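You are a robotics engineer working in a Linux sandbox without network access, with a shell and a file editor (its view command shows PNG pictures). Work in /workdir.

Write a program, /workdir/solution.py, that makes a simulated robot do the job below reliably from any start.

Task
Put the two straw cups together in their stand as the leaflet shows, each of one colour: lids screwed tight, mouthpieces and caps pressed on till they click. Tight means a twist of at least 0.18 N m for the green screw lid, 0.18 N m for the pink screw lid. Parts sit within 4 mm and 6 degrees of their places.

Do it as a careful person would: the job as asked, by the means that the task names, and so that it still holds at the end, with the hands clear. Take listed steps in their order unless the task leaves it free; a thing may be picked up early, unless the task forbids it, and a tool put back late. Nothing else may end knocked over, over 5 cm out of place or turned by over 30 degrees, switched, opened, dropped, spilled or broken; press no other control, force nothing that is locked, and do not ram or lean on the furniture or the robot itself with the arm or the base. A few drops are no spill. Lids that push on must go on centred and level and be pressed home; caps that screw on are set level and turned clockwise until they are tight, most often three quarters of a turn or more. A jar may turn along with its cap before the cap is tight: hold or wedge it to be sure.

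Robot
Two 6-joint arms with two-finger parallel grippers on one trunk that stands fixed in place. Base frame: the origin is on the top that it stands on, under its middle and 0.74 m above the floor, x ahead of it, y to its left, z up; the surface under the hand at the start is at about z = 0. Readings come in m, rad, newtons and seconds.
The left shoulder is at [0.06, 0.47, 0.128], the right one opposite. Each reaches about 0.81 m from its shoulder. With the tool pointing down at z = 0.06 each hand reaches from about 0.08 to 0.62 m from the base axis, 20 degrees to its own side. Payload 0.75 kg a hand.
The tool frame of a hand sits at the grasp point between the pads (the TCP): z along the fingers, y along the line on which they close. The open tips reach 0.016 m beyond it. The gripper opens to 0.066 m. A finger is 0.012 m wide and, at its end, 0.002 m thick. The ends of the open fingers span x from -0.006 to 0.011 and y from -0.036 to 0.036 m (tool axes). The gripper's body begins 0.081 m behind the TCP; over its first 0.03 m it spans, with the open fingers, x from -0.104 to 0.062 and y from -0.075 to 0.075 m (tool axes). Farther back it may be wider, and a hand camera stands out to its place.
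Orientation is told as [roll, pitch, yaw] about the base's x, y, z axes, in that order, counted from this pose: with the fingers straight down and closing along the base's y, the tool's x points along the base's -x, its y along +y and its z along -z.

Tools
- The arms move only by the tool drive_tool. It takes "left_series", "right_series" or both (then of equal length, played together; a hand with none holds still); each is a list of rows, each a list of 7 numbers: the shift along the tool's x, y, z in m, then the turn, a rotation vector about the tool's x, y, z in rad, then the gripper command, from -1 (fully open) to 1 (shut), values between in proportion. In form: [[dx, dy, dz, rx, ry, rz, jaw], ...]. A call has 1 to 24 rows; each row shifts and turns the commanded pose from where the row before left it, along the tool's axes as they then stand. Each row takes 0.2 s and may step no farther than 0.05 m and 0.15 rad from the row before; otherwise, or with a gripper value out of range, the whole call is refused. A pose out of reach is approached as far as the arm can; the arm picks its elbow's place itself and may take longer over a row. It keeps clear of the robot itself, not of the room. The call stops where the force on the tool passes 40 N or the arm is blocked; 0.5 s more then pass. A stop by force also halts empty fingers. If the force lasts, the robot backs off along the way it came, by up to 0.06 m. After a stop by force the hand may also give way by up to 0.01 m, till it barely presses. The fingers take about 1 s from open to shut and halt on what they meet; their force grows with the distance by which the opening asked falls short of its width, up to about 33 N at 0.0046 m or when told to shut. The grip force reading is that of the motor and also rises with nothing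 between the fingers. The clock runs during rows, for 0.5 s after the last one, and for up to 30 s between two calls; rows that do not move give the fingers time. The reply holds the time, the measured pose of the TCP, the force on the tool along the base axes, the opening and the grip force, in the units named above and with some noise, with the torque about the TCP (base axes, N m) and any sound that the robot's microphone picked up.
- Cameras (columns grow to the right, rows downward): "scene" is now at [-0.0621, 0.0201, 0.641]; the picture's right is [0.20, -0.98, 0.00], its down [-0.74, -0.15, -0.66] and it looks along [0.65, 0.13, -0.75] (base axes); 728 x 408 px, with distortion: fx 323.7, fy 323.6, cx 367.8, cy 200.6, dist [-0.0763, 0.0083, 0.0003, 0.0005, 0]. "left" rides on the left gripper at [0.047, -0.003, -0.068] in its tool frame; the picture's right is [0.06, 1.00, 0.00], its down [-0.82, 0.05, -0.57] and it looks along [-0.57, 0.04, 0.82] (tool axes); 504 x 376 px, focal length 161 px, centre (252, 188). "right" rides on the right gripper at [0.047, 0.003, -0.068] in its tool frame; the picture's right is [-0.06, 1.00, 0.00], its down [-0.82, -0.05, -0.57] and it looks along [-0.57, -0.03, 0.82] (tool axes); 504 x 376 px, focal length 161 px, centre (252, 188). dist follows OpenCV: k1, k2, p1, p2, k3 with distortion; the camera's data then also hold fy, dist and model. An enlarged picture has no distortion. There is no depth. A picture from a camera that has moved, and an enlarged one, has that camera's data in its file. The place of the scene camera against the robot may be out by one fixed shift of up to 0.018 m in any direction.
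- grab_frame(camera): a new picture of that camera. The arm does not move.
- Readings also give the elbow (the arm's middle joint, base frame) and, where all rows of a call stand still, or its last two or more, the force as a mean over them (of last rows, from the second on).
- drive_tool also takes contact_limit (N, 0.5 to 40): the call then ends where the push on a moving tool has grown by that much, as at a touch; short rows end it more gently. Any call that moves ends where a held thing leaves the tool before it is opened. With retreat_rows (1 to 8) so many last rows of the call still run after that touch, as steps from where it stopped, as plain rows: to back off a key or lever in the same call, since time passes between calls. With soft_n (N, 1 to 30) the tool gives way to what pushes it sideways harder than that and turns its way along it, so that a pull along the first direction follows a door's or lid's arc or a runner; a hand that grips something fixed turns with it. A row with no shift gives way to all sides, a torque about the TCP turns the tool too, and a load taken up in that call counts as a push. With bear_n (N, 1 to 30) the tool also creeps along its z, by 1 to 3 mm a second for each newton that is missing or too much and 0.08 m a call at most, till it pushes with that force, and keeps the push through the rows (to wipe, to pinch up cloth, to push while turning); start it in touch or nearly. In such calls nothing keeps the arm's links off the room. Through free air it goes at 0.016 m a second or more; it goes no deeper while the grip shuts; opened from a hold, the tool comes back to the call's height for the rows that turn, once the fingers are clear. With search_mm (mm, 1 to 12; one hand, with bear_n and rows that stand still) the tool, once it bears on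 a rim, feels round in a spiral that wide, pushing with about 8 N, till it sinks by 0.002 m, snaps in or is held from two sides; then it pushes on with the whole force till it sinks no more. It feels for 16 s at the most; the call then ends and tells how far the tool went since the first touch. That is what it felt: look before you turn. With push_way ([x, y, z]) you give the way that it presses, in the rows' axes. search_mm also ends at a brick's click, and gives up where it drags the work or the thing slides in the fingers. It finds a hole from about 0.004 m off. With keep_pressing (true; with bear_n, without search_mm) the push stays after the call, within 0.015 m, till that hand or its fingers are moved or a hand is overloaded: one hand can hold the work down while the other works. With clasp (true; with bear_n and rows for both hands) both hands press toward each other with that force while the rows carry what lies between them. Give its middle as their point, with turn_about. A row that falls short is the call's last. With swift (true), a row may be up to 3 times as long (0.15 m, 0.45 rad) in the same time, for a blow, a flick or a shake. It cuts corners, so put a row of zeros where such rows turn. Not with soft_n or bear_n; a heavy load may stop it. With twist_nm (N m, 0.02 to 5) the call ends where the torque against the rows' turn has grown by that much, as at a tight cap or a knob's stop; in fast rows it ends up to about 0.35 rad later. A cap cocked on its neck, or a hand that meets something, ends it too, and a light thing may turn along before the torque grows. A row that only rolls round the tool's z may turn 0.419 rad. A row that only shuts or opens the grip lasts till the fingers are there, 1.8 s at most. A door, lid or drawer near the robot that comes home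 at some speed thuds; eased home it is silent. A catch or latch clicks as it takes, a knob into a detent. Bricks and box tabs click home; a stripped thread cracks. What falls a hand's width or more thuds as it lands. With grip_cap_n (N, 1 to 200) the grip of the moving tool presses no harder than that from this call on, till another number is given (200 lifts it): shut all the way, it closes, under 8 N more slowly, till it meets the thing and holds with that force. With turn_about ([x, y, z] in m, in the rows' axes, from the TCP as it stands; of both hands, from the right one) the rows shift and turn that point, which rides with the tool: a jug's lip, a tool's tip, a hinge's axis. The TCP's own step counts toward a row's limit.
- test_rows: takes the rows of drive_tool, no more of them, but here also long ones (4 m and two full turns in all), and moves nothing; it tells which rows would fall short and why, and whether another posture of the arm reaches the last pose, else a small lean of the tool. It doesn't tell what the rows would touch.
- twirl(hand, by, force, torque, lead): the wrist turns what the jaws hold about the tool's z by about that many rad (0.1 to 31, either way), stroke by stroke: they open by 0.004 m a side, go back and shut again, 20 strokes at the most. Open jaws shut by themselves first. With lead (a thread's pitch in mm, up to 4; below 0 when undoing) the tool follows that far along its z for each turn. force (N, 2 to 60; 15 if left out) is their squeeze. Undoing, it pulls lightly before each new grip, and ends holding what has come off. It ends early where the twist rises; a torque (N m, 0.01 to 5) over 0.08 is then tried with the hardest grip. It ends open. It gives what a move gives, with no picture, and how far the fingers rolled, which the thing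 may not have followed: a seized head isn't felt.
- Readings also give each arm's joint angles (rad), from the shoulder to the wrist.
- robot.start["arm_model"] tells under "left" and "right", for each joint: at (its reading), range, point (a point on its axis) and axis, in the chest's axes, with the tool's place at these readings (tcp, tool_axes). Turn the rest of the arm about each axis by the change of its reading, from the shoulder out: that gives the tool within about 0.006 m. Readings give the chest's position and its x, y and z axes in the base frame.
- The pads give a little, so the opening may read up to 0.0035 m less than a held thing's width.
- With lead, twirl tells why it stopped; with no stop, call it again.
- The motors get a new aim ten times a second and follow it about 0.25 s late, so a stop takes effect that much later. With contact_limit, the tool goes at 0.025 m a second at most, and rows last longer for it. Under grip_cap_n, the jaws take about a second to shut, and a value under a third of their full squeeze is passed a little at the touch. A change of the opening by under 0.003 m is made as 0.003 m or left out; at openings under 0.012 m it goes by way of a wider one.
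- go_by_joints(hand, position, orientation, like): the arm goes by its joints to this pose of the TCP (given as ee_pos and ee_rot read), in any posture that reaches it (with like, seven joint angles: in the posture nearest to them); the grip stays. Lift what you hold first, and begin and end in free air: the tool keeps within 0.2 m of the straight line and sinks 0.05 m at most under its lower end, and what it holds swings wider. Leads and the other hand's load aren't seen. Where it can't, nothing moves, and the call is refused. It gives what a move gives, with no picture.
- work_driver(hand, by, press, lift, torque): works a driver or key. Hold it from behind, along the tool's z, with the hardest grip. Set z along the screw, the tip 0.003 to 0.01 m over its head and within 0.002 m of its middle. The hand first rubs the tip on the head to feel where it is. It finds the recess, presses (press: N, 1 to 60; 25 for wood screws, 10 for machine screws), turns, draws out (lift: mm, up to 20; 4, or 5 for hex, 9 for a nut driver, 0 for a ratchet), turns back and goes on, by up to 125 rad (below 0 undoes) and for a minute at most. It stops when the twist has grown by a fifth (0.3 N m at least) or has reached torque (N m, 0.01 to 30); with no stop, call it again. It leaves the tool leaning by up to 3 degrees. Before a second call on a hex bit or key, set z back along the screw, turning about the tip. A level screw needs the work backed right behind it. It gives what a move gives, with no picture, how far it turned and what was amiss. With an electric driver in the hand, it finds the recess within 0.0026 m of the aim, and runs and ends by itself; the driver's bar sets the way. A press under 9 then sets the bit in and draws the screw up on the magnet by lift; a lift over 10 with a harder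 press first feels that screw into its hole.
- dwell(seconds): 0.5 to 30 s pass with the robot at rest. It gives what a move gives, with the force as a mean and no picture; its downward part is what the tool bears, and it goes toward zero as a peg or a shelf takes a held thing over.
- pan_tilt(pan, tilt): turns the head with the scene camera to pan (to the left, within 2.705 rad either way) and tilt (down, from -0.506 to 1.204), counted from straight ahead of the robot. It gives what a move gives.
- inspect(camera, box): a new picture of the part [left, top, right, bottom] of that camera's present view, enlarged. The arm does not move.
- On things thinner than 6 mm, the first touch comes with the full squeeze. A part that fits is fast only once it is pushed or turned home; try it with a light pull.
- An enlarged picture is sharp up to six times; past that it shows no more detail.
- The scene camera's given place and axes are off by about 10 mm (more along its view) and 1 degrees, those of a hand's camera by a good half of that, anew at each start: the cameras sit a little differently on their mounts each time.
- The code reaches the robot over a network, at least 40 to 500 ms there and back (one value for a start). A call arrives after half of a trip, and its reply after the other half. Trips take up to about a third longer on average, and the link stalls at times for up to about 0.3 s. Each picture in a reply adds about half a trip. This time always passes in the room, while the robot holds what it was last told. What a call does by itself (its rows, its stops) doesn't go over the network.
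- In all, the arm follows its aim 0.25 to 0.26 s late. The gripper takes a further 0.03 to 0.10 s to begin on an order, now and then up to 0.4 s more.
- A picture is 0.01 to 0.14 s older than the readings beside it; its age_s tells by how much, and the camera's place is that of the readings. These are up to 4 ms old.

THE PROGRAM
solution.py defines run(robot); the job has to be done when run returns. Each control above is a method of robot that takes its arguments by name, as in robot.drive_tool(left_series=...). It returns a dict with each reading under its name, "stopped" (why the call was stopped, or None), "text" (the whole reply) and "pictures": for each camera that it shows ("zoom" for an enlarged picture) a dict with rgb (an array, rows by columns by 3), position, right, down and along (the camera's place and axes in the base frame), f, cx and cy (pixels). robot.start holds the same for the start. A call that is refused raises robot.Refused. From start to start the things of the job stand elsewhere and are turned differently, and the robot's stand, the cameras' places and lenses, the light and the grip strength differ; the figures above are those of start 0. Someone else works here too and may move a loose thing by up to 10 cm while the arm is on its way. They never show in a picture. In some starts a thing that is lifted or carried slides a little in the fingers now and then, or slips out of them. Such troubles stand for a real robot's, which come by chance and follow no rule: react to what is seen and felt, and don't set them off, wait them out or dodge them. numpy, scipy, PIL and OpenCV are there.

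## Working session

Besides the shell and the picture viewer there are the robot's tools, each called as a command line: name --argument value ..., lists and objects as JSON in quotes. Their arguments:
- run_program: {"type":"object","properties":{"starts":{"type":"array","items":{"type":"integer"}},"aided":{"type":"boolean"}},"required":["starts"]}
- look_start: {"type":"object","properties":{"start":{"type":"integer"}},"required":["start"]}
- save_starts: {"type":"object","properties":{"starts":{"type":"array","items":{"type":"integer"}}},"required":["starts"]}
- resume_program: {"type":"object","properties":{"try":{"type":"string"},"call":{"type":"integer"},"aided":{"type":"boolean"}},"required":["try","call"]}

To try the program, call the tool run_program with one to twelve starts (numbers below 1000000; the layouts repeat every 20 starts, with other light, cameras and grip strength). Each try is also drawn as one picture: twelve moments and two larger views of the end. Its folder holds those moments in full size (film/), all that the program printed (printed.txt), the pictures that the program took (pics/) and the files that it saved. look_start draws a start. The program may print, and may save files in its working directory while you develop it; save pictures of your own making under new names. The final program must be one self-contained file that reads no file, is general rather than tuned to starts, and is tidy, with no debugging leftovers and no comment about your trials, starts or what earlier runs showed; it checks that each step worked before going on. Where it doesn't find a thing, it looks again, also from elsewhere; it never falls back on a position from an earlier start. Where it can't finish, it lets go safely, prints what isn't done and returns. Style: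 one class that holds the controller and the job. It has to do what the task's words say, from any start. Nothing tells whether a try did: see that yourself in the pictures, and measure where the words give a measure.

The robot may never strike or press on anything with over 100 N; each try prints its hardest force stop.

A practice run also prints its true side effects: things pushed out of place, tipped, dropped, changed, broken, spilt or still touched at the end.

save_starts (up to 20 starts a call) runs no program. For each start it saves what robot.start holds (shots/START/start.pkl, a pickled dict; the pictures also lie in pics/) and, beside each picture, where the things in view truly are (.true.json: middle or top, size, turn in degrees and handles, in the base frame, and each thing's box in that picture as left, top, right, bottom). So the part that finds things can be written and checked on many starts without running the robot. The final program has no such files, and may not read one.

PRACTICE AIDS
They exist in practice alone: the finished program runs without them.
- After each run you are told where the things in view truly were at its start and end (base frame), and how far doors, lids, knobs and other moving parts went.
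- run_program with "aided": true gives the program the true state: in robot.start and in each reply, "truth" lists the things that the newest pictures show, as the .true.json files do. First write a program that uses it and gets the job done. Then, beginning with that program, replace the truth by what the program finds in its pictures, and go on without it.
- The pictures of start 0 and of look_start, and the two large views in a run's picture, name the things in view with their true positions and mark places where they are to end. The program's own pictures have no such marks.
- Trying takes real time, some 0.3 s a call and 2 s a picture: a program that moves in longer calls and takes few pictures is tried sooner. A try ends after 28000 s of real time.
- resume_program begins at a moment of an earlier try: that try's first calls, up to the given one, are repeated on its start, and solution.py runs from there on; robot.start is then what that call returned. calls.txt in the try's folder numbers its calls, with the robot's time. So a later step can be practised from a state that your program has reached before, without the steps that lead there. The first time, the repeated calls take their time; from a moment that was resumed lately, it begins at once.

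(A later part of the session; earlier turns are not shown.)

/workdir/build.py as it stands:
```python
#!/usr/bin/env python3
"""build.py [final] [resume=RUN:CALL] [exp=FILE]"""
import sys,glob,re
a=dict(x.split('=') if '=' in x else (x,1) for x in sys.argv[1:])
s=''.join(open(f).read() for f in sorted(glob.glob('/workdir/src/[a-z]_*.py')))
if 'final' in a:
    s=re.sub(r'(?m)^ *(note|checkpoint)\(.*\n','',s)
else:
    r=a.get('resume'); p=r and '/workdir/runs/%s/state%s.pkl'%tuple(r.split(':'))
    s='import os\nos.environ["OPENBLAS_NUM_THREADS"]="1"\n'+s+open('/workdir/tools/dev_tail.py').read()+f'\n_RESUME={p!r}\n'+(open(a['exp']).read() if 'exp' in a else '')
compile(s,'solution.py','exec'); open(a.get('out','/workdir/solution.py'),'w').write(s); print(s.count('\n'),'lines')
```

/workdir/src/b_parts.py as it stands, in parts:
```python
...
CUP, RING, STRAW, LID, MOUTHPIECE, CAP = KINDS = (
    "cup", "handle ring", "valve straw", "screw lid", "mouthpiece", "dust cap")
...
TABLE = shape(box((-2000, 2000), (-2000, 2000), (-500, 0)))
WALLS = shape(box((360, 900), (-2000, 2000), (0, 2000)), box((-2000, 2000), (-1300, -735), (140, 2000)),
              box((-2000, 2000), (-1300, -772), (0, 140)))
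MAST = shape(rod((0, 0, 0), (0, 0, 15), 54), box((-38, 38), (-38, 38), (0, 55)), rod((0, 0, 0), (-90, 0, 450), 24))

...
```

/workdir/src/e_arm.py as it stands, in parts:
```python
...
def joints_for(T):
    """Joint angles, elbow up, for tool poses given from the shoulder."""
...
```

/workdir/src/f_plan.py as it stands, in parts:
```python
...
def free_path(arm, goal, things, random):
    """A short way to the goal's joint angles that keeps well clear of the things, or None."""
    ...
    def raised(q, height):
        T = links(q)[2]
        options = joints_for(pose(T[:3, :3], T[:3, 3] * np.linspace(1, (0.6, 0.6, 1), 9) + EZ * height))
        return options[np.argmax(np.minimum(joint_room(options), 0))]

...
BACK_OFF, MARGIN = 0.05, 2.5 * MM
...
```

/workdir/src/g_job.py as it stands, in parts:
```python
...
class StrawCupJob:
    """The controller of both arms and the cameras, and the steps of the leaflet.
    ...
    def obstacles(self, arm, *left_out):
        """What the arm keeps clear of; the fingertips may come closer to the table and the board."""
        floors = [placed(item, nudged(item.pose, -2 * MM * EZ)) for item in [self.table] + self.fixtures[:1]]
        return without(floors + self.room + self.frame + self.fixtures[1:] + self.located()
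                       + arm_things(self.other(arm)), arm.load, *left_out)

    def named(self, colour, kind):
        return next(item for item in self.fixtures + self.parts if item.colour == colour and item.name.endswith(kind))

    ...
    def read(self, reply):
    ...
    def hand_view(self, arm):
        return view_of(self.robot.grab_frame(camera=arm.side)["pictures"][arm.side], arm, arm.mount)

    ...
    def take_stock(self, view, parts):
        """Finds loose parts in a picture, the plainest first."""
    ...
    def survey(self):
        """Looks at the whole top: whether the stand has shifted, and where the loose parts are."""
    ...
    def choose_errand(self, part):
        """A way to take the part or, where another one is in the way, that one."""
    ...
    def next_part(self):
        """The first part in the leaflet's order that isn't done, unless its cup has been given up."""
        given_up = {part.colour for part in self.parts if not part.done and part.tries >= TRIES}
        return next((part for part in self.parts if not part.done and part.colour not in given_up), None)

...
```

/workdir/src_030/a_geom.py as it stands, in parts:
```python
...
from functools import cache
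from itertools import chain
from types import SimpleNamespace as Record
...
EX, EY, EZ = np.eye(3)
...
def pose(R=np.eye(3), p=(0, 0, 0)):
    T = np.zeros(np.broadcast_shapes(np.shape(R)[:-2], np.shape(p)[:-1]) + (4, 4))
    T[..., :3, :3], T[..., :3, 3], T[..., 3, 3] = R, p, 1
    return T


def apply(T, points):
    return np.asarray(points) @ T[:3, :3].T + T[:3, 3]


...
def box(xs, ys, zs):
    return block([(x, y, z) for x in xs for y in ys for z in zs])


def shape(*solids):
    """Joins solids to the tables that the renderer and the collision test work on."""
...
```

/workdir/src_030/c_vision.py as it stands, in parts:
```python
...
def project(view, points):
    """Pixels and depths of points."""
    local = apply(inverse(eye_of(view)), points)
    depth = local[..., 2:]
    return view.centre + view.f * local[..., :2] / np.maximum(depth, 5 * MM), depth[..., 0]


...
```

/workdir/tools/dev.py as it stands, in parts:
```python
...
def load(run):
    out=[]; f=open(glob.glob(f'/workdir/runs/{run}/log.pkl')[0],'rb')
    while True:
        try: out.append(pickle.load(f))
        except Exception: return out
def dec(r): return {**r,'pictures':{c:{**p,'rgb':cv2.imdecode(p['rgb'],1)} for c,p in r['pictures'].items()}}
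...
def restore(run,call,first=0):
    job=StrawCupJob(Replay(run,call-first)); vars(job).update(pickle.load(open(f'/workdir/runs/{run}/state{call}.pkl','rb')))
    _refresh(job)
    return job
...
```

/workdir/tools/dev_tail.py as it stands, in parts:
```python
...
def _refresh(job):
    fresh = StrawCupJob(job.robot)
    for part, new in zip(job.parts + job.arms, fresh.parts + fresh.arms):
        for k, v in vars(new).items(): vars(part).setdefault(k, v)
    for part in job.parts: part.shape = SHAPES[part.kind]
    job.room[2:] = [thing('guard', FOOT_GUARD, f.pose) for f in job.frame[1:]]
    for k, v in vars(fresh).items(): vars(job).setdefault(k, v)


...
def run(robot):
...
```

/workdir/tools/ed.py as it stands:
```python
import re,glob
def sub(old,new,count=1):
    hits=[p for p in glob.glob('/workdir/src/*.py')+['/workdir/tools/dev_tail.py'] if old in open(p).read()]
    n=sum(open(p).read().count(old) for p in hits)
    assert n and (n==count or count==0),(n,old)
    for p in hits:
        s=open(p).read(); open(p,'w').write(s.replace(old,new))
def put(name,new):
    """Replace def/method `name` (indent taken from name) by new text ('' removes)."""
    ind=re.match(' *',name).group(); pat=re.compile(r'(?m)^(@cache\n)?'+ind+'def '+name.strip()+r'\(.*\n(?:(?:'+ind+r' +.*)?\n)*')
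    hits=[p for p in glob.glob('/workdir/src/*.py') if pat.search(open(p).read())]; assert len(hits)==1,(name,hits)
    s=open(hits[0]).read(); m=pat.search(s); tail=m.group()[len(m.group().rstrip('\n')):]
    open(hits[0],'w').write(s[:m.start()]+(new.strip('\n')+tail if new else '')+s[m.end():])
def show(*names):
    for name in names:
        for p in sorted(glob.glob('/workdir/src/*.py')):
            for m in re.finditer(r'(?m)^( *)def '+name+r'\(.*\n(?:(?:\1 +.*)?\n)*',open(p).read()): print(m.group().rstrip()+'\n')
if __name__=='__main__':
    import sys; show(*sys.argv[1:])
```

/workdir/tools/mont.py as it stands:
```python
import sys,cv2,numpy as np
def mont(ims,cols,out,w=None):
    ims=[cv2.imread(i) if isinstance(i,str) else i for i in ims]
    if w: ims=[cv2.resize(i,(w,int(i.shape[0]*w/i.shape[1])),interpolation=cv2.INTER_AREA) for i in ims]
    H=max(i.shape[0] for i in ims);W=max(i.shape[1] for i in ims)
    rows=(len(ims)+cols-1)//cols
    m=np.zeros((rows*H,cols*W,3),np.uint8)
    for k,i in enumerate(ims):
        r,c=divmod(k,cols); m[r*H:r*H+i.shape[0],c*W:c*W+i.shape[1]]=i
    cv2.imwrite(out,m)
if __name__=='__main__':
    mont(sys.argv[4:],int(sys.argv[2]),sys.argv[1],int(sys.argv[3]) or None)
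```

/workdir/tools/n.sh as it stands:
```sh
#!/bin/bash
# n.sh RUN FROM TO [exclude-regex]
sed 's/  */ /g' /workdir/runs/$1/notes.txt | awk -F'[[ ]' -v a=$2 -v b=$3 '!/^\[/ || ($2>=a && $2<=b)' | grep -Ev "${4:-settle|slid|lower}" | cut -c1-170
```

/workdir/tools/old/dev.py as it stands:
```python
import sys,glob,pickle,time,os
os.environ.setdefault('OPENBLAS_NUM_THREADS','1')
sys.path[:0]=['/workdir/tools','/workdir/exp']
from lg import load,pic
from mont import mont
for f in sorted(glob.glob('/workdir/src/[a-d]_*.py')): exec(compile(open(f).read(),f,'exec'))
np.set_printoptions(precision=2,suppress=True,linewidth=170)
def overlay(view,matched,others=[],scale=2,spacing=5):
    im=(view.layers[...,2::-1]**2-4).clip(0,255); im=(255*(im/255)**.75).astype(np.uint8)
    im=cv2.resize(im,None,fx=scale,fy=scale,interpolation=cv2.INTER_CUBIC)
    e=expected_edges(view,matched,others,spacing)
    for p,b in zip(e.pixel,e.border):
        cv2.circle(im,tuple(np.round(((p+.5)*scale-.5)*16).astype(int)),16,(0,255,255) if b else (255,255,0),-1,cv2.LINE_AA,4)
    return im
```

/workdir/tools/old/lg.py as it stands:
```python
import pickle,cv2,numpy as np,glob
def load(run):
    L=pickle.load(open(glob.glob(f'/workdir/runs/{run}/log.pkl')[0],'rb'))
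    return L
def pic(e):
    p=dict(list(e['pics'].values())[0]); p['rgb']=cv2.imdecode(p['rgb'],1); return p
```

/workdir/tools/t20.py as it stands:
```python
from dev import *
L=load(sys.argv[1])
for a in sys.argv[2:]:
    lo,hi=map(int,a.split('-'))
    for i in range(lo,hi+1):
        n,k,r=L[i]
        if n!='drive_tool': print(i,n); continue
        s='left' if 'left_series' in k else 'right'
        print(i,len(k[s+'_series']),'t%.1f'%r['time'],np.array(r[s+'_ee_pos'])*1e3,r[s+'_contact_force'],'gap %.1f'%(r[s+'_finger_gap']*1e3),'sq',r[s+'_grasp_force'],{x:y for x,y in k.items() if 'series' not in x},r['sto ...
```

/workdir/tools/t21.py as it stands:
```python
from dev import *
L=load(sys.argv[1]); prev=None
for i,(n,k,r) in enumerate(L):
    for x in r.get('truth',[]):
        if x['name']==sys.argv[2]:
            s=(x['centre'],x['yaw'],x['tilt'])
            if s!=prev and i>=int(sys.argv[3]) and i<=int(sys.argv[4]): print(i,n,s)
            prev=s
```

```bash
cd /workdir; cd tools; python3 end.py '039_*'; cd ..; tools/n.sh 039_start214 0 140 | cut -c1-170 | head -120
```

```text
039_start210 t 1405.7 yaw [1.0, 0.0] OK
039_start211 t 1371.8 yaw [0.0, 0.0] OK
039_start212 t 1507.0 yaw [-1.0, 0.0] OK
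     [692 o153] TROUBLE the pink mouthpiece isn't where it should be
039_start213 t 1369.2 yaw [0.0, 2.0] OK
     [118 o18] TROUBLE the pink cup has slipped out
     [607 o140] plan green mouthpiece left 6.80 1.20 2.40 inf tilt 20.11 90.00 (STOPOVER [0.12 0.09 0.01] 90.00) 38
     [616 o143] put down green mouthpiece [127.47 77.93 19.23]
     [713 o164] TROUBLE the pink mouthpiece is gone
039_start214 t 835.1 yaw [33.0, 1.0] BAD g.cup[362 189 -37]t87 g.ring[ 82 313 -55]t59 g.straw[-139  -60  -67]t81 g.lid[-237  204  -97]t0 g.mouth[-103   58 -129]t90 g.cap[-181   90 -123]t90
     [66 o5] HEARD thud
     [66 o5] TROUBLE the green cup has slipped out
     [76 o8] TROUBLE no hand can get at the green cup
     [85 o11] TROUBLE no hand can get at the green cup
     [94 o14] TROUBLE no hand can get at the green cup
     [103 o17] TROUBLE no hand can get at the green cup
     [112 o20] TROUBLE no hand can get at the green cup
     [121 o23] TROUBLE no hand can get at the green cup
     [130 o26] TROUBLE no hand can get at the green cup
     [139 o29] TROUBLE no hand can get at the green cup
     [148 o32] TROUBLE no hand can get at the green cup
     [157 o35] TROUBLE no hand can get at the green cup
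     [166 o38] TROUBLE no hand can get at the green cup
039_start215 t 1206.8 yaw [-1.0, 0.0] OK
     [356 o89] HEARD thud
     [356 o89] TROUBLE the green screw lid has slipped out
039_start216 t 1148.2 yaw [0.0, -1.0] OK
039_start217 t 1112.7 yaw [0.0, -2.0] OK
     [464 o110] TROUBLE the fingers missed the pink screw lid
039_start218 t 1159.7 yaw [0.0, -1.0] OK
     [322 o72] plan pink valve straw left 6.06 1.60 2.37 inf tilt 37.51 100.00 (STOPOVER [0.1 0.18 0. ] 75.00) 7.00
     [338 o75] put down pink valve straw [105.63 138.11 28.99]
039_start219 t 1374.4 yaw [-1.0, 0.0] OK
[8 o0] found green cup [510.85 235.48 55.14] 1.05 True 0.92 0.01 0.82
[8 o0] found green handle ring [471.99 386.98 19.05] 58.32 True 0.81 0.01 0.98
[8 o0] found green valve straw [247.39 15.46 22.17] 80.27 True 0.95 0.01 0.99
[8 o0] found green screw lid [151.98 281.17 13.59] 0.29 True 0.98 0.00 0.98
[8 o0] found green mouthpiece [284.23 133.6 17.97] 88.94 True 0.94 0.01 1.00
[8 o0] found green dust cap [206.54 166.35 22.51] 93.60 True 0.98 0.00 1.00
[8 o0] found pink cup [ 354.56 -194.55 55.08] 0.31 True 0.98 0.00 1.00
[8 o0] found pink handle ring [ 463.33 -278.52 38.41] 0.15 True 0.88 0.02 0.95
[8 o0] found pink valve straw [244.41 -35.98 25.9 ] 71.50 True 0.91 0.02 0.82
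[8 o0] found pink screw lid [ 299.41 -282.01 22.98] 0.60 True 0.98 0.00 1.00
[8 o0] found pink mouthpiece [308.35 -33.74 17.35] 91.33 True 0.94 0.01 0.93
[8 o0] found pink dust cap [ 214.12 -318.01 22.68] 93.29 True 0.96 0.01 1.00
[28 o1] model [42.44 3.12 2.22 0.86 0.33 -0. -1.57 -0.14 -2.74 0.11 0.09 -0.29 -2.35 -0.51 0.38 6.75 3.57 -5.08] [3.88 3.16 3.73 2.28 2.41 1.71 2.55 4.68 2.27]
[50 o1] model [25.61 10.16 1.24 -0.08 0.04 -0. -3.29 -4.18 4.6 -0.22 0.48 0.07 -0.17 0.07 0.16 -0.79 0.22 0.39] [4.97 1.79 1.39 0.79 1.24 1.66 0.54 2.1 1.6 ]
[52 o1] checkpoint 127.10
[56 o1] stand [ 0.04 -0.06 0. -0. -0. 0.09]
[56 o2] plan green cup left 0.00 0.00 0.00 0.00 tilt 1.06 0.00 52.00 65.00 0
[59 o4] measure [ 0.72 -1.3 0.04 -0.1 -0.13 0.09] green cup 0.89 123 0.89 145 
[59 o4] rival [510.59 235.73 55.38] 0.56 74.80 70.10
[59 o4] pick moved [ 0.16 -0.03 0.06 0.34 0.38 -0.02] 13.05 13.14
[63 o4] gripped 49.70 52.00 15.30
[65 o5] measure [ 0.5 -1.24 0.2 -0.16 -0.34 0.07] green cup 0.98 89 0.76 82 
[65 o5] in hand [ 0.15 0.46 -0.49 2.96 -5.39 0.54] 0.00
[66 o5] HEARD thud
[66 o5] TROUBLE the green cup has slipped out
[66 o5] checkpoint 146.00
[71 o5] stand [ 0.04 -0.06 0. -0. -0. 0.09]
[75 o7] found green cup [757.06 238.6 30.01] 85.81 False 0.49 0.00 1.00
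[76 o8] TROUBLE no hand can get at the green cup
[76 o8] checkpoint 163.10
[80 o8] stand [ 0.04 -0.05 0. -0. -0. 0.1 ]
[84 o10] found green cup [757.43 240.22 30.35] 85.34 False 0.48 0.00 1.00
[85 o11] TROUBLE no hand can get at the green cup
[85 o11] checkpoint 177.00
[89 o11] stand [ 0.04 -0.06 0. -0. -0. 0.1 ]
[93 o13] found green cup [758.01 240.64 30.13] 85.52 False 0.47 0.00 1.00
[94 o14] TROUBLE no hand can get at the green cup
[94 o14] checkpoint 191.10
[98 o14] stand [ 0.04 -0.06 0. -0. -0. 0.1 ]
[102 o16] found green cup [750.24 238.95 29.18] 86.58 False 0.45 0.00 1.00
[103 o17] TROUBLE no hand can get at the green cup
[103 o17] checkpoint 205.20
[107 o17] stand [ 0.04 -0.06 0. -0. -0. 0.09]
[111 o19] found green cup [750.66 240.04 28.93] 86.67 False 0.49 -0.00 1.00
[112 o20] TROUBLE no hand can get at the green cup
[112 o20] checkpoint 219.40
[116 o20] stand [ 0.04 -0.06 0. -0. -0. 0.09]
[120 o22] found green cup [746.25 238.76 29.87] 90.11 False 0.53 0.00 1.00
[121 o23] TROUBLE no hand can get at the green cup
[121 o23] checkpoint 233.80
[125 o23] stand [ 0.04 -0.06 0. -0. -0. 0.1 ]
[129 o25] found green cup [755.3 239.36 30.21] 85.35 False 0.48 0.00 1.00
[130 o26] TROUBLE no hand can get at the green cup
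[130 o26] checkpoint 247.90
[134 o26] stand [ 0.04 -0.06 0. -0. -0. 0.1 ]
[138 o28] found green cup [759.35 239.4 29.36] 86.54 False 0.47 0.00 1.00
[139 o29] TROUBLE no hand can get at the green cup
[139 o29] checkpoint 262.60
```

View /workdir/runs/039_start214/film.png

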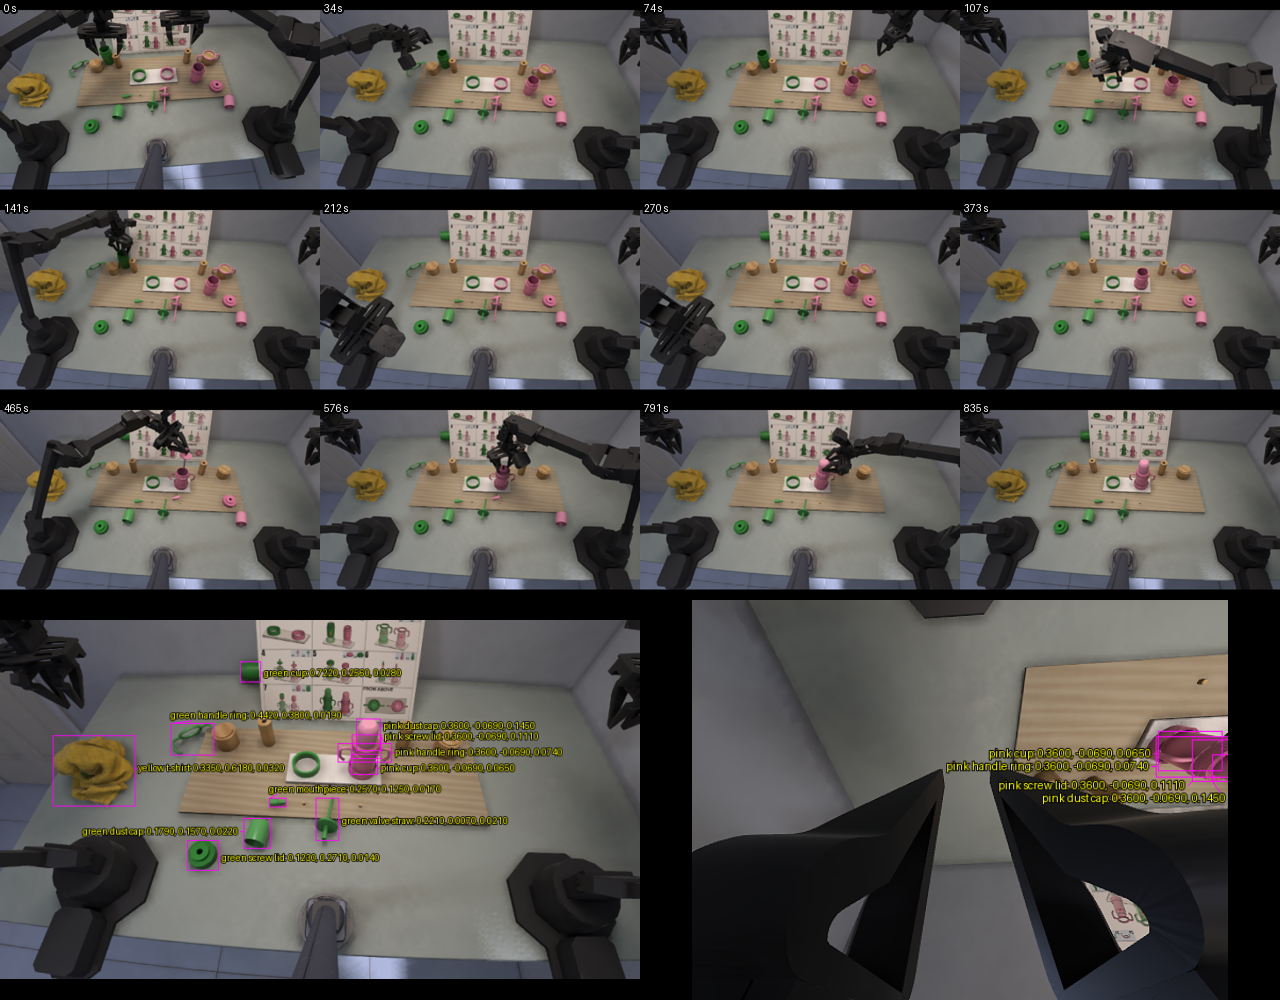

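```bash
cd /workdir; cat src/f_plan.py; sed -n 75,140p src/e_arm.py; cat tools/dev.py; cd tools; python3 t21.py 039_start214 'green cup' 60 80
```

```text
# ---------------------------------------------------------------------------- planning

def through(*postures):
    """Close joint waypoints from one posture to the next."""
    return np.vstack([np.linspace(a, b, 2 + int(norm((b - a) * (1, 1, 0.8, 0.4, 0.4, 0.25)) / 0.025))
                      for a, b in zip(postures, postures[1:])])


def free_path(arm, goal, things, random):
    """A short way to the goal's joint angles that keeps well clear of the things, or None."""
    load = apply(arm.hold, arm.load.shape.skin) if arm.load else None
    gap = max(arm.gap, WIDEST * (1 - arm.jaw) / 2)
    ends = room_around(arm, np.array([arm.q, goal]), gap, things, load)

    def is_free(path, wanted):
        tips = links(path)[2][:, :3, 3]
        allowed = np.minimum((ends - 2 * MM + 0.15 * norm(tips[:, None] - tips[[0, -1]])).min(1), wanted)
        return all(np.all(room_around(arm, path[::k], gap, things, load) >= allowed[::k]) for k in (5, 1))

    def raised(q, height):
        T = links(q)[2]
        options = joints_for(pose(T[:3, :3], T[:3, 3] * np.linspace(1, (0.6, 0.6, 1), 9) + EZ * height))
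        return options[np.argmax(np.minimum(joint_room(options), 0))]

    routes = [()] + [(raised(arm.q, a), raised(goal, b)) for a in (0, 0.05, 0.1, 0.17) for b in (0, 0.05, 0.1, 0.17)]
    middle = (arm.q + goal) / 2 * (1, 0, 0, 1, 1, 1) + (0, -0.3, 1.6, 0, 0, 0)
    for via in middle + random.normal(size=(24, 6)) * (0.4, 0.3, 0.3, 0.5, 0.3, 0.5):
        routes.append((raised(arm.q, random.uniform(0, 0.12)), via, raised(goal, random.uniform(0, 0.12))))
    paths = sorted((through(arm.q, *route, goal) for route in routes
                    if all(joint_room(q) > -0.05 for q in route)), key=len)
    return next((path for wanted in (0.028, 0.01) for path in paths if is_free(path, wanted)), None)


def viewing_postures(arm, target, things, random, count=9):
    """Postures with widely differing wrists from which the hand's camera sees the target."""
    x, y, z, heading, tilt, spin = random.uniform((-0.2, -0.05, 0.17, -np.pi, 0, -np.pi),
                                                  (0.08, 0.3, 0.26, np.pi, 1.1, np.pi), (3000, 6)).T
    tools = pose(about(EZ, heading) @ about(EY, tilt) @ about(EZ, spin) @ DOWN, target + np.c_[x, y * arm.sign, z])
    cameras, q = tools @ arm.mount, joints_for(inverse(arm.base) @ tools)
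    facing = np.sum(unit(target - cameras[:, :3, 3]) * (tools[:, :3, :3] @ (-0.8, 0, 0.6)), 1)
    q = q[(joint_room(q) > 0.2) & (facing > 0.8) & (np.abs(q[:, 3]) < 1.8)]
    q = q[room_around(arm, q, WIDEST, things + [thing("parts", TABLE, pose(p=EZ * 0.11))]) > 0.029]
    chosen = [q[norm(q - arm.q).argmin()]]
    while len(chosen) < count:
        chosen.append(q[norm((q[:, None] - chosen) * (2, 1, 1, 1, 1.5, 0.6)).min(1).argmax()])
    tour = [chosen.pop(0)]
    while chosen:
        tour.append(chosen.pop(norm(chosen - tour[-1]).argmin()))
    return tour


# Where a part may be held, in mm: x, z, width and the depth of the tips beyond that point;
# then a cost and the angles in degrees by which the line of closing is turned from y, about x and about z.
GRIP_SITES = {
    CUP: [(0, 86, 52, 8, 0, 0, 0), (0, 85, 52, 5, 0.3, 0, 0), (0, 58, 58.6, 10, 1.5, 0, 0), (0, 20, 55, 12, 1.5, 0, 0)],
    RING: [(50, 1, 7, 10, 0, 0, 0), (56.3, -17, 7, 7, 1, 0, 0), *((56.2, -14, 7, 5, 2, 0, a) for a in (-60, 60, 90)),
           *((41.5, 3, 7, bite, cost, roll, 0) for bite, cost in ((7, 0.4), (4.5, 0.8)) for roll in range(-75, 76, 15))],
    STRAW: [(0, 103, 10, 11, 0, 0, 0), (0, 104, 10, 6, 0.4, 0, 0), (0, 62, 7, 7, 1.2, 0, 0), (0, 40, 7, 5, 1.6, 0, 0)],
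    LID: [(0, 23, 37.8, 3, 0, 0, 0), (0, 24.5, 37.8, 3, 0.6, 0, 0), (0, 12, 59.6, 6, 0.8, 0, 0),
          (0, 13.4, 26.8, -9, 2, 90, 0)],
    MOUTHPIECE: [(0, 11, 17, 5.5, 0, 0, 0), (0, 11, 17, 3.5, 0.3, 0, 0), (0, 19, 38, 4.5, 1.2, 90, 0)],
    CAP: [(0, 30, 44.4, 11, 0, 0, 0), (0, 34, 44.4, 6, 0.4, 0, 0), (0, 15, 44.2, 7, 1, 0, 0),
          (0, 27.5, 55, -2, 2, 90, 0)],
}
# Manners of taking it: how much wider the fingers open in mm, by how many degrees they may stand
# askew, so that a lying part swings into line as they close, and a cost.
MANNERS = [(13, 0, 0), (7, 0, 1.2), (19, 24, 1), (19, -24, 1)]
BACK_OFF, MARGIN = 0.05, 2.5 * MM


@cache
def grips_for(kind):
    """Poses of the tool on a part at which only the pads touch it; held tells the pose once they have closed."""
    def touch(tools, *gaps):
        balls = np.vstack([hand_balls(gap) for gap in gaps])
        return clearance(apply_each(tools, balls[:, :3]), balls[:, 3], [thing(kind, SHAPES[kind], pose())]).min(1) < 3e-4

    grips = []
    for x, z, width, bite, cost, roll, yaw in GRIP_SITES[kind]:
        pitches, flips = [0] if roll == 90 else range(-170, 181, 10), [0, 180] if x or roll else [0]
        pitch, flip = np.reshape(np.meshgrid(pitches, flips), (2, -1)) * DEG
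        site, pads = pose(p=(x * MM, 0, z * MM)), pose(p=(-PAD[0], 0, bite * MM - TIP))
        turns = pose(rot(np.array([roll, 0, yaw]) * DEG) @ about(EY, pitch) @ DOWN @ about(EZ, flip))
        turns = turns[~touch(site @ turns @ pads, (width + 2.5) * MM)]
        holds = [Record(tool=T, gap=min((width + 10) * MM, WIDEST), skew=0) for T in site @ turns @ pads]
        for spare, skew, extra in MANNERS if kind in (STRAW, MOUTHPIECE, CAP) and not roll else MANNERS[:2]:
            tools, gap = site @ pose(about(EX, skew * DEG)) @ turns @ pads, min((width + spare) * MM, WIDEST)
            grips += [Record(tool=T, gap=gap, skew=skew, held=held, width=width * MM, cost=cost + extra)
                      for T, held, blocked in zip(tools, holds, touch(tools, gap)) if not blocked]
    return grips


def approaches(arm, kind, T, grips, things, rise, eye=None, slack=0, margin=MARGIN):
    """For each grip, the cost and the best tool pose for taking a part from pose T or leaving it there.

    The part is also raised by rise, the hand keeps out of the sight of eye if it can, and there is
    room for it to swing about the pads by the angle slack.
    """
    count = 2 if kind == RING else 72 if len(grips) == 1 else 36
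    level = swing(EZ, T[:3, 2]) @ about(EZ, np.arctan2(T[1, 2], T[0, 2]))
    spun = pose((T[:3, :3] if kind == RING else level) @ about(EZ, np.arange(count) * 2 * np.pi / count), T[:3, 3])
    tools = spun @ np.array([grip.tool for grip in grips])[:, None]
    q = joints_for(inverse(arm.stand) @ np.stack([tools, tools @ pose(p=-EZ * BACK_OFF), pose(p=EZ * rise) @ tools]))
    room, (gaps, skews) = joint_room(q).min(0) - slack, np.array([(grip.gap, grip.skew) for grip in grips]).T
    possible = (room > 0) & (np.abs(q - q[0]).max((0, -1)) < 0.8) & (tools[..., 2, 2] < 0.3 - slack)
    possible &= (skews == 0)[:, None] | (np.abs(spun[:, 2, 0]) > 0.85)
    space = np.zeros(room.shape)
    for gap in np.unique(gaps):
        chosen = possible & (gaps == gap)[:, None]
        space[chosen] = 1
        for stage in q:
            space[chosen] = np.minimum(space[chosen], room_around(arm, stage[chosen], gap, things, slack=slack))
            chosen &= space > margin
    cost = (0.4 * np.arccos(np.clip(-tools[..., 2, 2], -1, 1)) ** 2 + 1.5 * np.clip(1 - room / 0.3, 0, 1) ** 2
            + 2 * np.clip(1 - space / 0.008, 0, 1) ** 2 + 0.02 * norm(q[0, ..., 3::2]) ** 2)
    if eye is not None:
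        palm = (tools @ (-0.02, 0, -0.11, 1))[..., :3] - T[:3, 3]
        cost += np.clip(1.2 - norm(np.cross(palm, unit(eye - T[:3, 3]))) / 0.08, 0, 0.7)
    cost[~possible | (space <= margin)] = np.inf
    return cost.min(1), tools[np.arange(len(grips)), cost.argmin(1)]


def hand_balls(gap):
    """Rows of x, y, z and radius that fill the hand."""
    balls = []
    for back in (1.3, 4, 7.5, 12, 18, 26, 36, 48, 62):
        radius = 1.1 + 0.21 * back
        low, high = -2 - 0.36 * back + 0.8 * radius, 8.7 + 0.3 * back - 0.8 * radius
        balls += [(x, side * (gap / MM / 2 + radius), TIP / MM - back, radius)
                  for x in np.linspace(low, high, 3) for side in (1, -1)]
    for spans in PALM_BOXES:
        xs, ys, zs = (np.linspace(a + 8, b - 8, 2 + (b - a - 16) // 28) for a, b in spans)
        balls += [(x, y, z, 13) for x in xs for y in ys for z in zs]
    return np.array(balls) * MM


def room_around(arm, q, gap, things, load=None, slack=0):
    """The least clearance of the hand, the arm and the load's points in each posture."""
    upper, fore, tool = (arm.base @ T for T in links(q))
    balls = hand_balls(gap)
    balls[:, 3] += slack * np.maximum(-balls[:, 2], 0)
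    if load is not None:
        balls = np.vstack([balls, np.c_[load, np.zeros(len(load))]])
    bone, elbow = np.linspace(0.03, FOREARM, 10)[:, None] * EZ, np.array([(-0.05, 0, 0.29), (0, 0, 0.31)])
    points = np.concatenate([apply_each(tool, balls[:, :3]), apply_each(fore, bone), apply_each(upper, elbow)], 1)
    room = clearance(points, np.r_[balls[:, 3], np.full(12, 0.042)], things).min(1, initial=1)
    lens = apply_each(inverse(fore) @ tool, balls[(balls[:, 0] < -0.09) & (balls[:, 3] > 0), :3])
    lens[..., 2] = np.maximum(lens[..., 2] - FOREARM, 0)
    return np.minimum(room, norm(lens).min(1) - 0.045)


MODEL_SPREAD = np.r_[np.array([10, 10, 5]) * MM, np.array([0.5, 0.5, 0.01]) * DEG, [5 * MM] * 3, [0.6 * DEG] * 3,
                     np.array([0.8, 0.5, 0.5, 2.5, 2.5, 2.5]) * DEG]


def use_model(arm, model):
    """Sets where the shoulder and the camera truly sit and how the joints' readings err."""
    arm.model, arm.offsets = model, model[12:]
    arm.base = arm.stand = nudged(pose(p=arm.shoulder), model[:3], model[3:6])
    arm.mount = nudged(arm.told_mount, model[6:9], model[9:12])


def calibrate(arm, sightings):
    """Fits the arm's model to (joint readings, true camera pose, weights) sightings."""
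    def misses(model):
        use_model(arm, model)
        cameras = arm.base @ links(readings + arm.offsets)[2] @ arm.mount
        return np.array([weights @ difference(seen, T) for (_, seen, weights), T in zip(sightings, cameras)])

    readings, model, trust = np.array([q for q, _, _ in sightings]), arm.model, 1
    for _ in range(4):
        miss = misses(model)
        rates = np.array([((miss - misses(model + step)) * trust).ravel() / 1e-3
                          for step in np.diag(MODEL_SPREAD) * 1e-3])
        model = model + MODEL_SPREAD * np.linalg.solve(rates @ rates.T + np.eye(len(model)),
                                                       rates @ (miss * trust).ravel() - model / MODEL_SPREAD)
        trust = 1 / np.hypot(1, norm(misses(model)) / 4)[:, None]
    return norm(misses(model))


import sys,glob,pickle,time,os,json
os.environ.setdefault('OPENBLAS_NUM_THREADS','1')
sys.path[:0]=['/workdir/tools']
from mont import mont
for f in sorted(glob.glob('/workdir/src/[a-z]_*.py'))+['/workdir/tools/dev_tail.py']: exec(compile(open(f).read(),f,'exec'))
U=np.repeat([MM,DEG],3)
def load(run):
    out=[]; f=open(glob.glob(f'/workdir/runs/{run}/log.pkl')[0],'rb')
    while True:
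        try: out.append(pickle.load(f))
        except Exception: return out
def dec(r): return {**r,'pictures':{c:{**p,'rgb':cv2.imdecode(p['rgb'],1)} for c,p in r['pictures'].items()}}
class Replay:
    """Plays a log back; skips ahead to the next call of the asked name."""
    Refused=KeyError
    def __init__(s,run,at=0): s.L=load(run); s.start=dec(s.L[0][2]); s.i=at
    def __getattr__(s,name):
        def call(**k):
            s.i+=1
            while s.L[s.i][0]!=name: s.i+=1
            _D.calls=s.i; return dec(s.L[s.i][2])
        return call
def restore(run,call,first=0):
    job=StrawCupJob(Replay(run,call-first)); vars(job).update(pickle.load(open(f'/workdir/runs/{run}/state{call}.pkl','rb')))
    _refresh(job)
    return job
class Fake:
    """Ideal arms without pictures."""
    Refused=KeyError
    def __init__(s,start):
        s.start=start; s.r=dict(start); s.n=0
    def drive_tool(s,**k):
        from scipy.spatial.transform import Rotation as Ro
        for h in SIDES:
            rows=k.get(h+'_series')
            if not rows: continue
            assert len(rows)<=24
            T=pose(Ro.from_euler('xyz',s.r[h+'_ee_rot']).as_matrix()@DOWN,s.r[h+'_ee_pos'])
            for r in rows:
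                assert norm(r[:3])<=.05 and norm(r[3:6])<=.15,r
                T=T@pose(rot(r[3:6]),r[:3])
            s.n+=len(rows)*.2+.7
            s.r={**s.r,h+'_ee_pos':T[:3,3],h+'_ee_rot':Ro.from_matrix(T[:3,:3]@DOWN).as_euler('xyz'),h+'_finger_gap':.033*(1-r[6]),'stopped':None}
        return s.r
def layout(n):
    d,im,v=pickle.load(open(f'/workdir/shots/L{n}.pkl','rb')); j=StrawCupJob.__new__(StrawCupJob); vars(j).update(d); return j,im,v
def measures(run,want=lambda call,name:True):
    """Yields (call, job, args) of each logged measure()."""
    L=load(run); f=open(f'/workdir/runs/{run}/measures.pkl','rb'); forms={**_forms(),'WALL':WALLS}
    first=int(open(f'/workdir/runs/{run}/notes.txt').read().split()[0][1:]); first=first if first>45 else 0
    class Un(pickle.Unpickler):
        def persistent_load(s,k): return forms[k] if isinstance(k,str) else k
    while True:
        try: call,name=pickle.load(f); d,*args=Un(f).load()
        except EOFError: return
        if not want(call,name): continue
        for v in args[1]:
            n,k,r=L[call-first+v.layers]; v.layers=view_of(dec(r)['pictures']['zoom' if n=='inspect' else k['camera']],None).layers
        j=StrawCupJob.__new__(StrawCupJob); vars(j).update(d); yield call,j,args
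64 drive_tool ([0.482, 0.231, 0.097], -19.0, 1)
65 inspect ([0.482, 0.23, 0.097], -19.0, 1)
66 drive_tool ([0.692, 0.265, 0.029], -16.0, 87)
67 drive_tool ([0.722, 0.256, 0.028], 171.0, 87)
```

```bash
cd /workdir/tools; python3 t20.py 039_start214 60-68 | cut -c1-330; python3 t20.py 039_start213 114-119 | cut -c1-330;  python3 t21.py 039_start213 'pink cup' 110 125; python3 t20.py 039_start215 352-357 | cut -c1-330; python3 t21.py 039_start215 'green screw lid' 350 362; python3 - <<'E'
from dev import *
L=load('039_start214'); print(np.round(np.array(L[66][1]['left_series']),3))
E
```

```text
60 6 t135.6 [483.1 222.5 127.5] [0.4, -0.2, 2.5] gap 65.9 sq 0.0 {} None None
61 6 t137.5 [483.3 223.  113. ] [0.7, 0.7, 2.7] gap 65.9 sq 0.0 {} None None
62 2 t138.6 [481.9 223.2 108.5] [1.2, -0.9, 2.4] gap 65.9 sq 0.1 {} None None
63 3 t140.7 [482.3 223.2 106.6] [2.4, -1.2, 2.7] gap 49.7 sq 15.3 {'grip_cap_n': 17} None None
64 7 t142.8 [481.5 224.  148.4] [0.9, -0.7, -3.8] gap 49.7 sq 15.4 {} None None
65 inspect
66 13 t146.0 [457.8 179.  227.3] [0.0, 0.2, 0.5] gap 17.8 sq 0.1 {} stopped in row 7 (left hand): the held thing left the tool; the commanded pose is now the measured one thud
67 14 t149.6 [293.2 456.9 290.2] [3.4, -0.4, 4.4] gap 0.0 sq 18.3 {} None None
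68 inspect
114 6 t207.1 [ 285.6 -443.2   98.7] [0.9, 0.4, 3.1] gap 65.9 sq 0.0 {} None None
115 2 t208.3 [ 286.  -443.6   96.8] [0.5, 1.3, 2.8] gap 65.9 sq 0.1 {} None None
116 2 t209.5 [ 286.1 -446.    95.4] [0.6, 0.3, 2.7] gap 65.9 sq 0.1 {} None None
117 3 t211.9 [ 286.  -446.3   94.3] [3.2, 0.6, 3.0] gap 50.8 sq 15.8 {'grip_cap_n': 17} None None
118 7 t214.5 [ 283.7 -447.2  142.1] [-1.1, 0.5, -1.0] gap 21.6 sq 0.0 {} stopped in row 7 (right hand): the held thing left the tool; the commanded pose is now the measured one None
119 8 t216.9 [ 282.7 -474.8  283.3] [0.7, 0.4, -2.7] gap 0.0 sq 0.1 {} None None
117 drive_tool ([0.283, -0.447, 0.046], -78.0, 0)
118 drive_tool ([0.314, -0.52, 0.029], -142.0, 87)
352 2 t487.2 [129.2 185.   36. ] [0.6, 0.8, 2.4] gap 51.1 sq 0.1 {} None None
353 3 t489.1 [128.1 185.4  34.6] [0.4, -3.8, 3.4] gap 36.1 sq 17.8 {'grip_cap_n': 20} None None
354 7 t491.2 [127.1 186.9  82.2] [0.7, -0.9, -3.5] gap 36.1 sq 18.0 {} None None
355 inspect
356 13 t494.9 [205.4 136.8 180.1] [1.7, -3.0, 2.2] gap 0.0 sq 26.1 {} stopped in row 7 (left hand): the held thing left the tool; the commanded pose is now the measured one thud
357 15 t498.7 [276.3 466.8 285.9] [3.6, 0.2, 2.3] gap 0.0 sq 25.6 {} None None
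353 drive_tool ([0.124, 0.182, 0.014], -179.0, 0)
354 drive_tool ([0.123, 0.184, 0.061], -179.0, 0)
356 drive_tool ([0.138, 0.162, 0.014], -141.0, 0)
[[ 0.    0.    0.01  0.    0.01 -0.    1.  ]
 [-0.   -0.   -0.01  0.    0.02  0.    1.  ]
 [-0.01 -0.   -0.03  0.    0.    0.01  1.  ]
 [-0.   -0.   -0.03  0.    0.    0.01  1.  ]
 [-0.   -0.01 -0.02 -0.01  0.01  0.03  1.  ]
 [-0.01 -0.03  0.02 -0.    0.02  0.05  1.  ]
 [-0.01 -0.03  0.02 -0.    0.02  0.05  1.  ]
 [-0.   -0.03  0.02 -0.01  0.02  0.05  1.  ]
 [-0.   -0.03  0.02 -0.01  0.02  0.05  1.  ]
 [-0.   -0.03  0.02 -0.01  0.02  0.05  1.  ]
 [-0.   -0.03  0.01 -0.01  0.01  0.04  1.  ]
 [-0.   -0.01  0.01 -0.    0.01  0.02  1.  ]
 [ 0.    0.   -0.    0.   -0.   -0.    1.  ]]
```

```bash
cd /workdir/tools; PYTHONPATH=. python3 - <<'E'
from ed import *
sub('''WALLS = shape(box((360, 900), (-2000, 2000), (0, 2000)), box((-2000, 2000), (-1300, -735), (140, 2000)),
              box((-2000, 2000), (-1300, -772), (0, 140)))
''','''WALLS = shape(box((360, 900), (-2000, 2000), (140, 2000)), box((-2000, 2000), (-1300, -735), (140, 2000)),
              box((412, 900), (-2000, 2000), (0, 140)), box((-2000, 2000), (-1300, -772), (0, 140)))
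''')
sub('''    routes = [()] + [(raised(arm.q, a), raised(goal, b)) for a in (0, 0.05, 0.1, 0.17) for b in (0, 0.05, 0.1, 0.17)]
''','''    heights = 0, 0.03, 0.065, 0.1, 0.17
    routes = [(), *product([raised(arm.q, z) for z in heights], [raised(goal, z) for z in heights])]
''')
E
grep -n "^from\|^import" ../src/a_geom.py; sed -i 's/^from itertools import chain$/from itertools import chain, product/' ../src/a_geom.py; grep -n itertools ../src/*.py; ls t*.py; head -30 t11.py
```

```text
7:from contextlib import suppress
8:from functools import cache
9:from itertools import chain
10:from types import SimpleNamespace as Record
12:import cv2
13:import numpy as np
14:from numpy.linalg import inv as inverse
15:from scipy.linalg import block_diag
16:from scipy.spatial import ConvexHull
../src/a_geom.py:9:from itertools import chain, product
t1.py
t10.py
t11.py
t12.py
t13.py
t14.py
t15.py
t16.py
t17.py
t18.py
t19.py
t2.py
t20.py
t21.py
t22.py
t23.py
t24.py
t25.py
t3.py
t4.py
t5.py
t6.py
t7.py
t8.py
t9.py
t9b.py
tr.py
tw.py
from dev import *
import dev
from collections import Counter
if sys.argv[1]=='0':
    for k in KINDS: print(k,len(grips_for(k)),dict(Counter((round(g.width/MM),round(g.cost,1)) for g in grips_for(k) if not g.skew and g.gap>=g.held.gap)))
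rng=np.random.default_rng(int(sys.argv[1])); res=[]
for it in range(110):
    n=rng.integers(10); j,im,v=layout(n); k=rng.integers(12)
    for p in j.parts[:k]: p.pose=j.seat_of(p); p.pose[2,3]-=JOINTS[p.kind].travel; p.done=True
    p=j.parts[k]; m=middle_of(p); R=[T for T in resting_poses(p.kind) if abs(tilt_of(T)-min(tilt_of(p.pose),1.6))<.4 and not(p.kind==STRAW and tilt_of(T)<.1)]
    if not R: continue
    for _ in range(100):
        a=rng.uniform(0,7); s=m*(1,1,0)+rng.uniform(.03,.1)*np.array([np.cos(a),np.sin(a),0])
        T=nudged(R[rng.integers(len(R))],s+EZ*9*MM*np.all(np.abs(apply(inverse(j.board.pose),s)[:2])<(.135,.36)))
        if clearance(apply(T,p.shape.skin),0,without(j.fixtures+j.frame+j.room+j.located(),p)).min()>-1e-3: break
    p.pose=T; out=[]
    dev.note=lambda tag,*a: tag=='plan' and out.append((a[2],bool(a[9])))
    try: j.plan(p); res.append(out[0])
    except RuntimeError: print('NONE',n,p.name,(s/MM).round(),((s-j.board.pose[:3,3])/MM).round(),T[:3,2].round(1)); continue
    if out[0][0]>9: print('HIGH',n,p.name,out,(s/MM).round())
print(len(res),np.percentile([r[0] for r in res],[50,80,95]),sum(r[1] for r in res))
```

```bash
cd /workdir/tools; cat > t24.py <<'E'
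from dev import *
job=restore('039_start214',66)
job.room[1].shape=WALLS
job.park=lambda arm:None
job.read(dec(job.robot.L[67][2])); job.robot.i=67
job.survey()
p=job.named('green',CUP); print(p.pose)
if p.pose is None:
    job.read(dec(job.robot.L[74][2])); job.robot.i=74
    job.take_stock(job.hand_view(job.arms[0]),[p])
print(p.pose, job.board.pose[:3,3], job.leaflet.pose)
e=job.choose_errand(p); print(e.tool)
a=e.arm; a.jaw=-1
path=free_path(a,joints_for(inverse(a.stand)@e.tool@pose(p=-EZ*BACK_OFF)),job.obstacles(a),job.random); print(path is not None)
E
python3 t24.py; python3 t20.py 039_start214 67-77 | cut -c1-150
```

```text
[71 o0]   stand [ 0.04 -0.06  0.   -0.   -0.    0.09]
None
[75 o1] found green cup [757.06 238.6   30.01] 85.81 False 0.49 0.00 1.00
[[-0.96  0.02 -0.29  0.77]
 [-0.29 -0.07  0.96  0.19]
 [-0.    1.    0.07  0.03]
 [ 0.    0.    0.    1.  ]] [0.39 0.01 0.  ] [[ 0.88  0.01  0.47  0.57]
 [-0.01  1.   -0.    0.01]
 [-0.47 -0.    0.88  0.  ]
 [ 0.    0.    0.    1.  ]]
67 14 t149.6 [293.2 456.9 290.2] [3.4, -0.4, 4.4] gap 0.0 sq 18.3 {} None None
68 inspect
69 inspect
70 inspect
71 inspect
72 20 t156.1 [-33.7 254.1 237.9] [-0.6, -4.0, 2.8] gap 0.0 sq 19.1 {} None None
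73 grab_frame
74 9 t159.0 [106.1 242.1 240.2] [-1.2, 4.0, -3.7] gap 0.0 sq 18.7 {} None None
75 grab_frame
76 15 t163.1 [295.1 455.6 285.7] [-3.5, 0.4, -4.1] gap 0.0 sq 18.6 {} None None
77 inspectTraceback (most recent call last):
  File "/workdir/tools/t24.py", line 12, in <module>
    e=job.choose_errand(p); print(e.tool)
  File "/workdir/src/g_job.py", line 471, in choose_errand
    raise RuntimeError(f"no hand can get at the {part.name}")
RuntimeError: no hand can get at the green cup
```

```bash
cd /workdir/tools; PYTHONPATH=. python3 - <<'E'
from ed import *
sub('''WALLS = shape(box((360, 900), (-2000, 2000), (140, 2000)), box((-2000, 2000), (-1300, -735), (140, 2000)),
              box((412, 900), (-2000, 2000), (0, 140)), box((-2000, 2000), (-1300, -772), (0, 140)))
''','''WALLS = shape(box((410, 900), (-2000, 2000), (0, 2000)), box((-2000, 2000), (-1300, -735), (140, 2000)),
              box((-2000, 2000), (-1300, -772), (0, 140)))
''')
E
python3 t24.py 2>&1 | tail -7; python3 - <<'E'
from dev import *
job=restore('039_start214',66)
job.read(dec(job.robot.L[74][2])); job.robot.i=74
v=job.hand_view(job.arms[0]); p=job.named('green',CUP); job.take_stock(v,[p])
im=overlay(v,[p,job.leaflet],scale=2)
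for x,c in((.40,(0,0,255)),(.422,(255,0,0))):
    for q in project(v,apply(job.board.pose,np.array([(x,y,0) for y in np.arange(-.7,.71,.04)])))[0]:
        cv2.circle(im,tuple((q*2).astype(int)),2,c,-1)
cv2.imwrite('/tmp/a.png',im)
E
```

```text
 [ 0.    0.    0.    1.  ]]
[75 o2] plan green cup left 0.65 0.00 0.40 0.25 tilt 52.33 40.00  52.00 65.00 0
[[-0.17 -0.84  0.52  0.74]
 [-0.77 -0.21 -0.6   0.28]
 [ 0.61 -0.5  -0.61  0.04]
 [ 0.    0.    0.    1.  ]]
True
[75 o0] found green cup [757.06 238.6   30.01] 85.81 False 0.49 0.00 1.00
```

View /tmp/a.png

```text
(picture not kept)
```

```bash
cd /workdir; sed -i "s/^    job.room\[2:\] = /    job.room[1].shape = WALLS\n&/" tools/dev_tail.py; cat > exp/e8.py <<'E'
def _experiment(job):
    first=job.next_part()
    StrawCupJob.next_part=lambda self: None if first.done or first.tries>7 else first
    job.run()
E
./build.py resume=039_start214:66 exp=exp/e8.py
```

```text
2050 lines
```

resume_program --try "039_start214" --call 66 --aided true

```text
start 214: the program ran to its end; ended at 391 s after 125 calls; force stops 1, the hardest at 81 N; side effects: none; picture: runs/040_start214/film.png
truly, at the start (base frame, m): green cup middle [0.482, 0.229, 0.055], turned -19.0 degrees; green handle ring middle [0.442, 0.38, 0.019], turned -57.0 degrees; green valve straw middle [0.221, 0.007, 0.021], turned 89.0 degrees; pink cup middle [0.329, -0.202, 0.055], turned 66.0 degrees; pink handle ring middle [0.438, -0.285, 0.039], turned -90.0 degrees; pink valve straw middle [0.219, -0.045, 0.024], turned 84.0 degrees; green screw lid middle [0.123, 0.271, 0.014], turned 159.0 degrees; green mouthpiece middle [0.257, 0.125, 0.017], turned 5.0 degrees; green dust cap middle [0.179, 0.157, 0.022],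 turned -7.0 degrees; pink screw lid middle [0.275, -0.29, 0.023], turned -90.0 degrees; pink mouthpiece middle [0.282, -0.042, 0.017], turned -163.0 degrees; pink dust cap middle [0.19, -0.326, 0.022], turned -102.0 degrees; white cup stand middle [0.36, 0.0, 0.024], turned -90.0 degrees; straw cup board middle [0.36, 0.0, 0.044], turned -90.0 degrees; straw cup leaflet middle [0.635, 0.0, 0.133], turned -90.0 degrees
truly, at the end (base frame, m): green cup middle [0.722, 0.256, 0.028], turned 171.0 degrees; green handle ring middle [0.442, 0.38, 0.019], turned -57.0 degrees; green valve straw middle [0.221, 0.007, 0.021], turned 89.0 degrees; pink cup middle [0.329, -0.202, 0.055], turned 66.0 degrees; pink handle ring middle [0.438, -0.285, 0.039], turned -90.0 degrees; pink valve straw middle [0.219, -0.045, 0.024], turned 84.0 degrees; green screw lid middle [0.123, 0.271, 0.014], turned 159.0 degrees; green mouthpiece middle [0.257, 0.125, 0.017], turned 5.0 degrees; green dust cap middle [0.179, 0.157, 0.022], turned -7.0 degrees; pink screw lid middle [0.275, -0.29, 0.023], turned -90.0 degrees; pink mouthpiece middle [0.282, -0.042, 0.017], turned -163.0 degrees; pink dust cap middle [0.19, -0.326, 0.022], turned -102.0 degrees; yellow t-shirt middle [0.335, 0.618, 0.032], its own corners (two of the hem, then the upper outer ends) [[0.34, 0.539, 0.001], [0.332, 0.611, 0.001], [0.434, 0.667, 0.001], [0.259, 0.563, 0.001]], the middle of its top edge [0.358, 0.702, 0.005], 21% lying open
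Not done: the green cup (stopped in row 2 (left hand): the force on the tool passed its limit at 81 N (the readings are from after the stop); the commanded pose is now the measured one).
Not done: the pink cup (not begun).
Not done: the green handle ring (not begun).
Not done: the pink handle ring (not begun).
Not done: the green valve straw (not begun).
Not done: the pink valve straw (not begun).
Not done: the green screw lid (not begun).
Not done: the pink screw lid (not begun).
Not done: the green mouthpiece (not begun).
Not done: the pink mouthpiece (not begun).
Not done: the green dust cap (not begun).
Not done: the pink dust cap (not begun).
```

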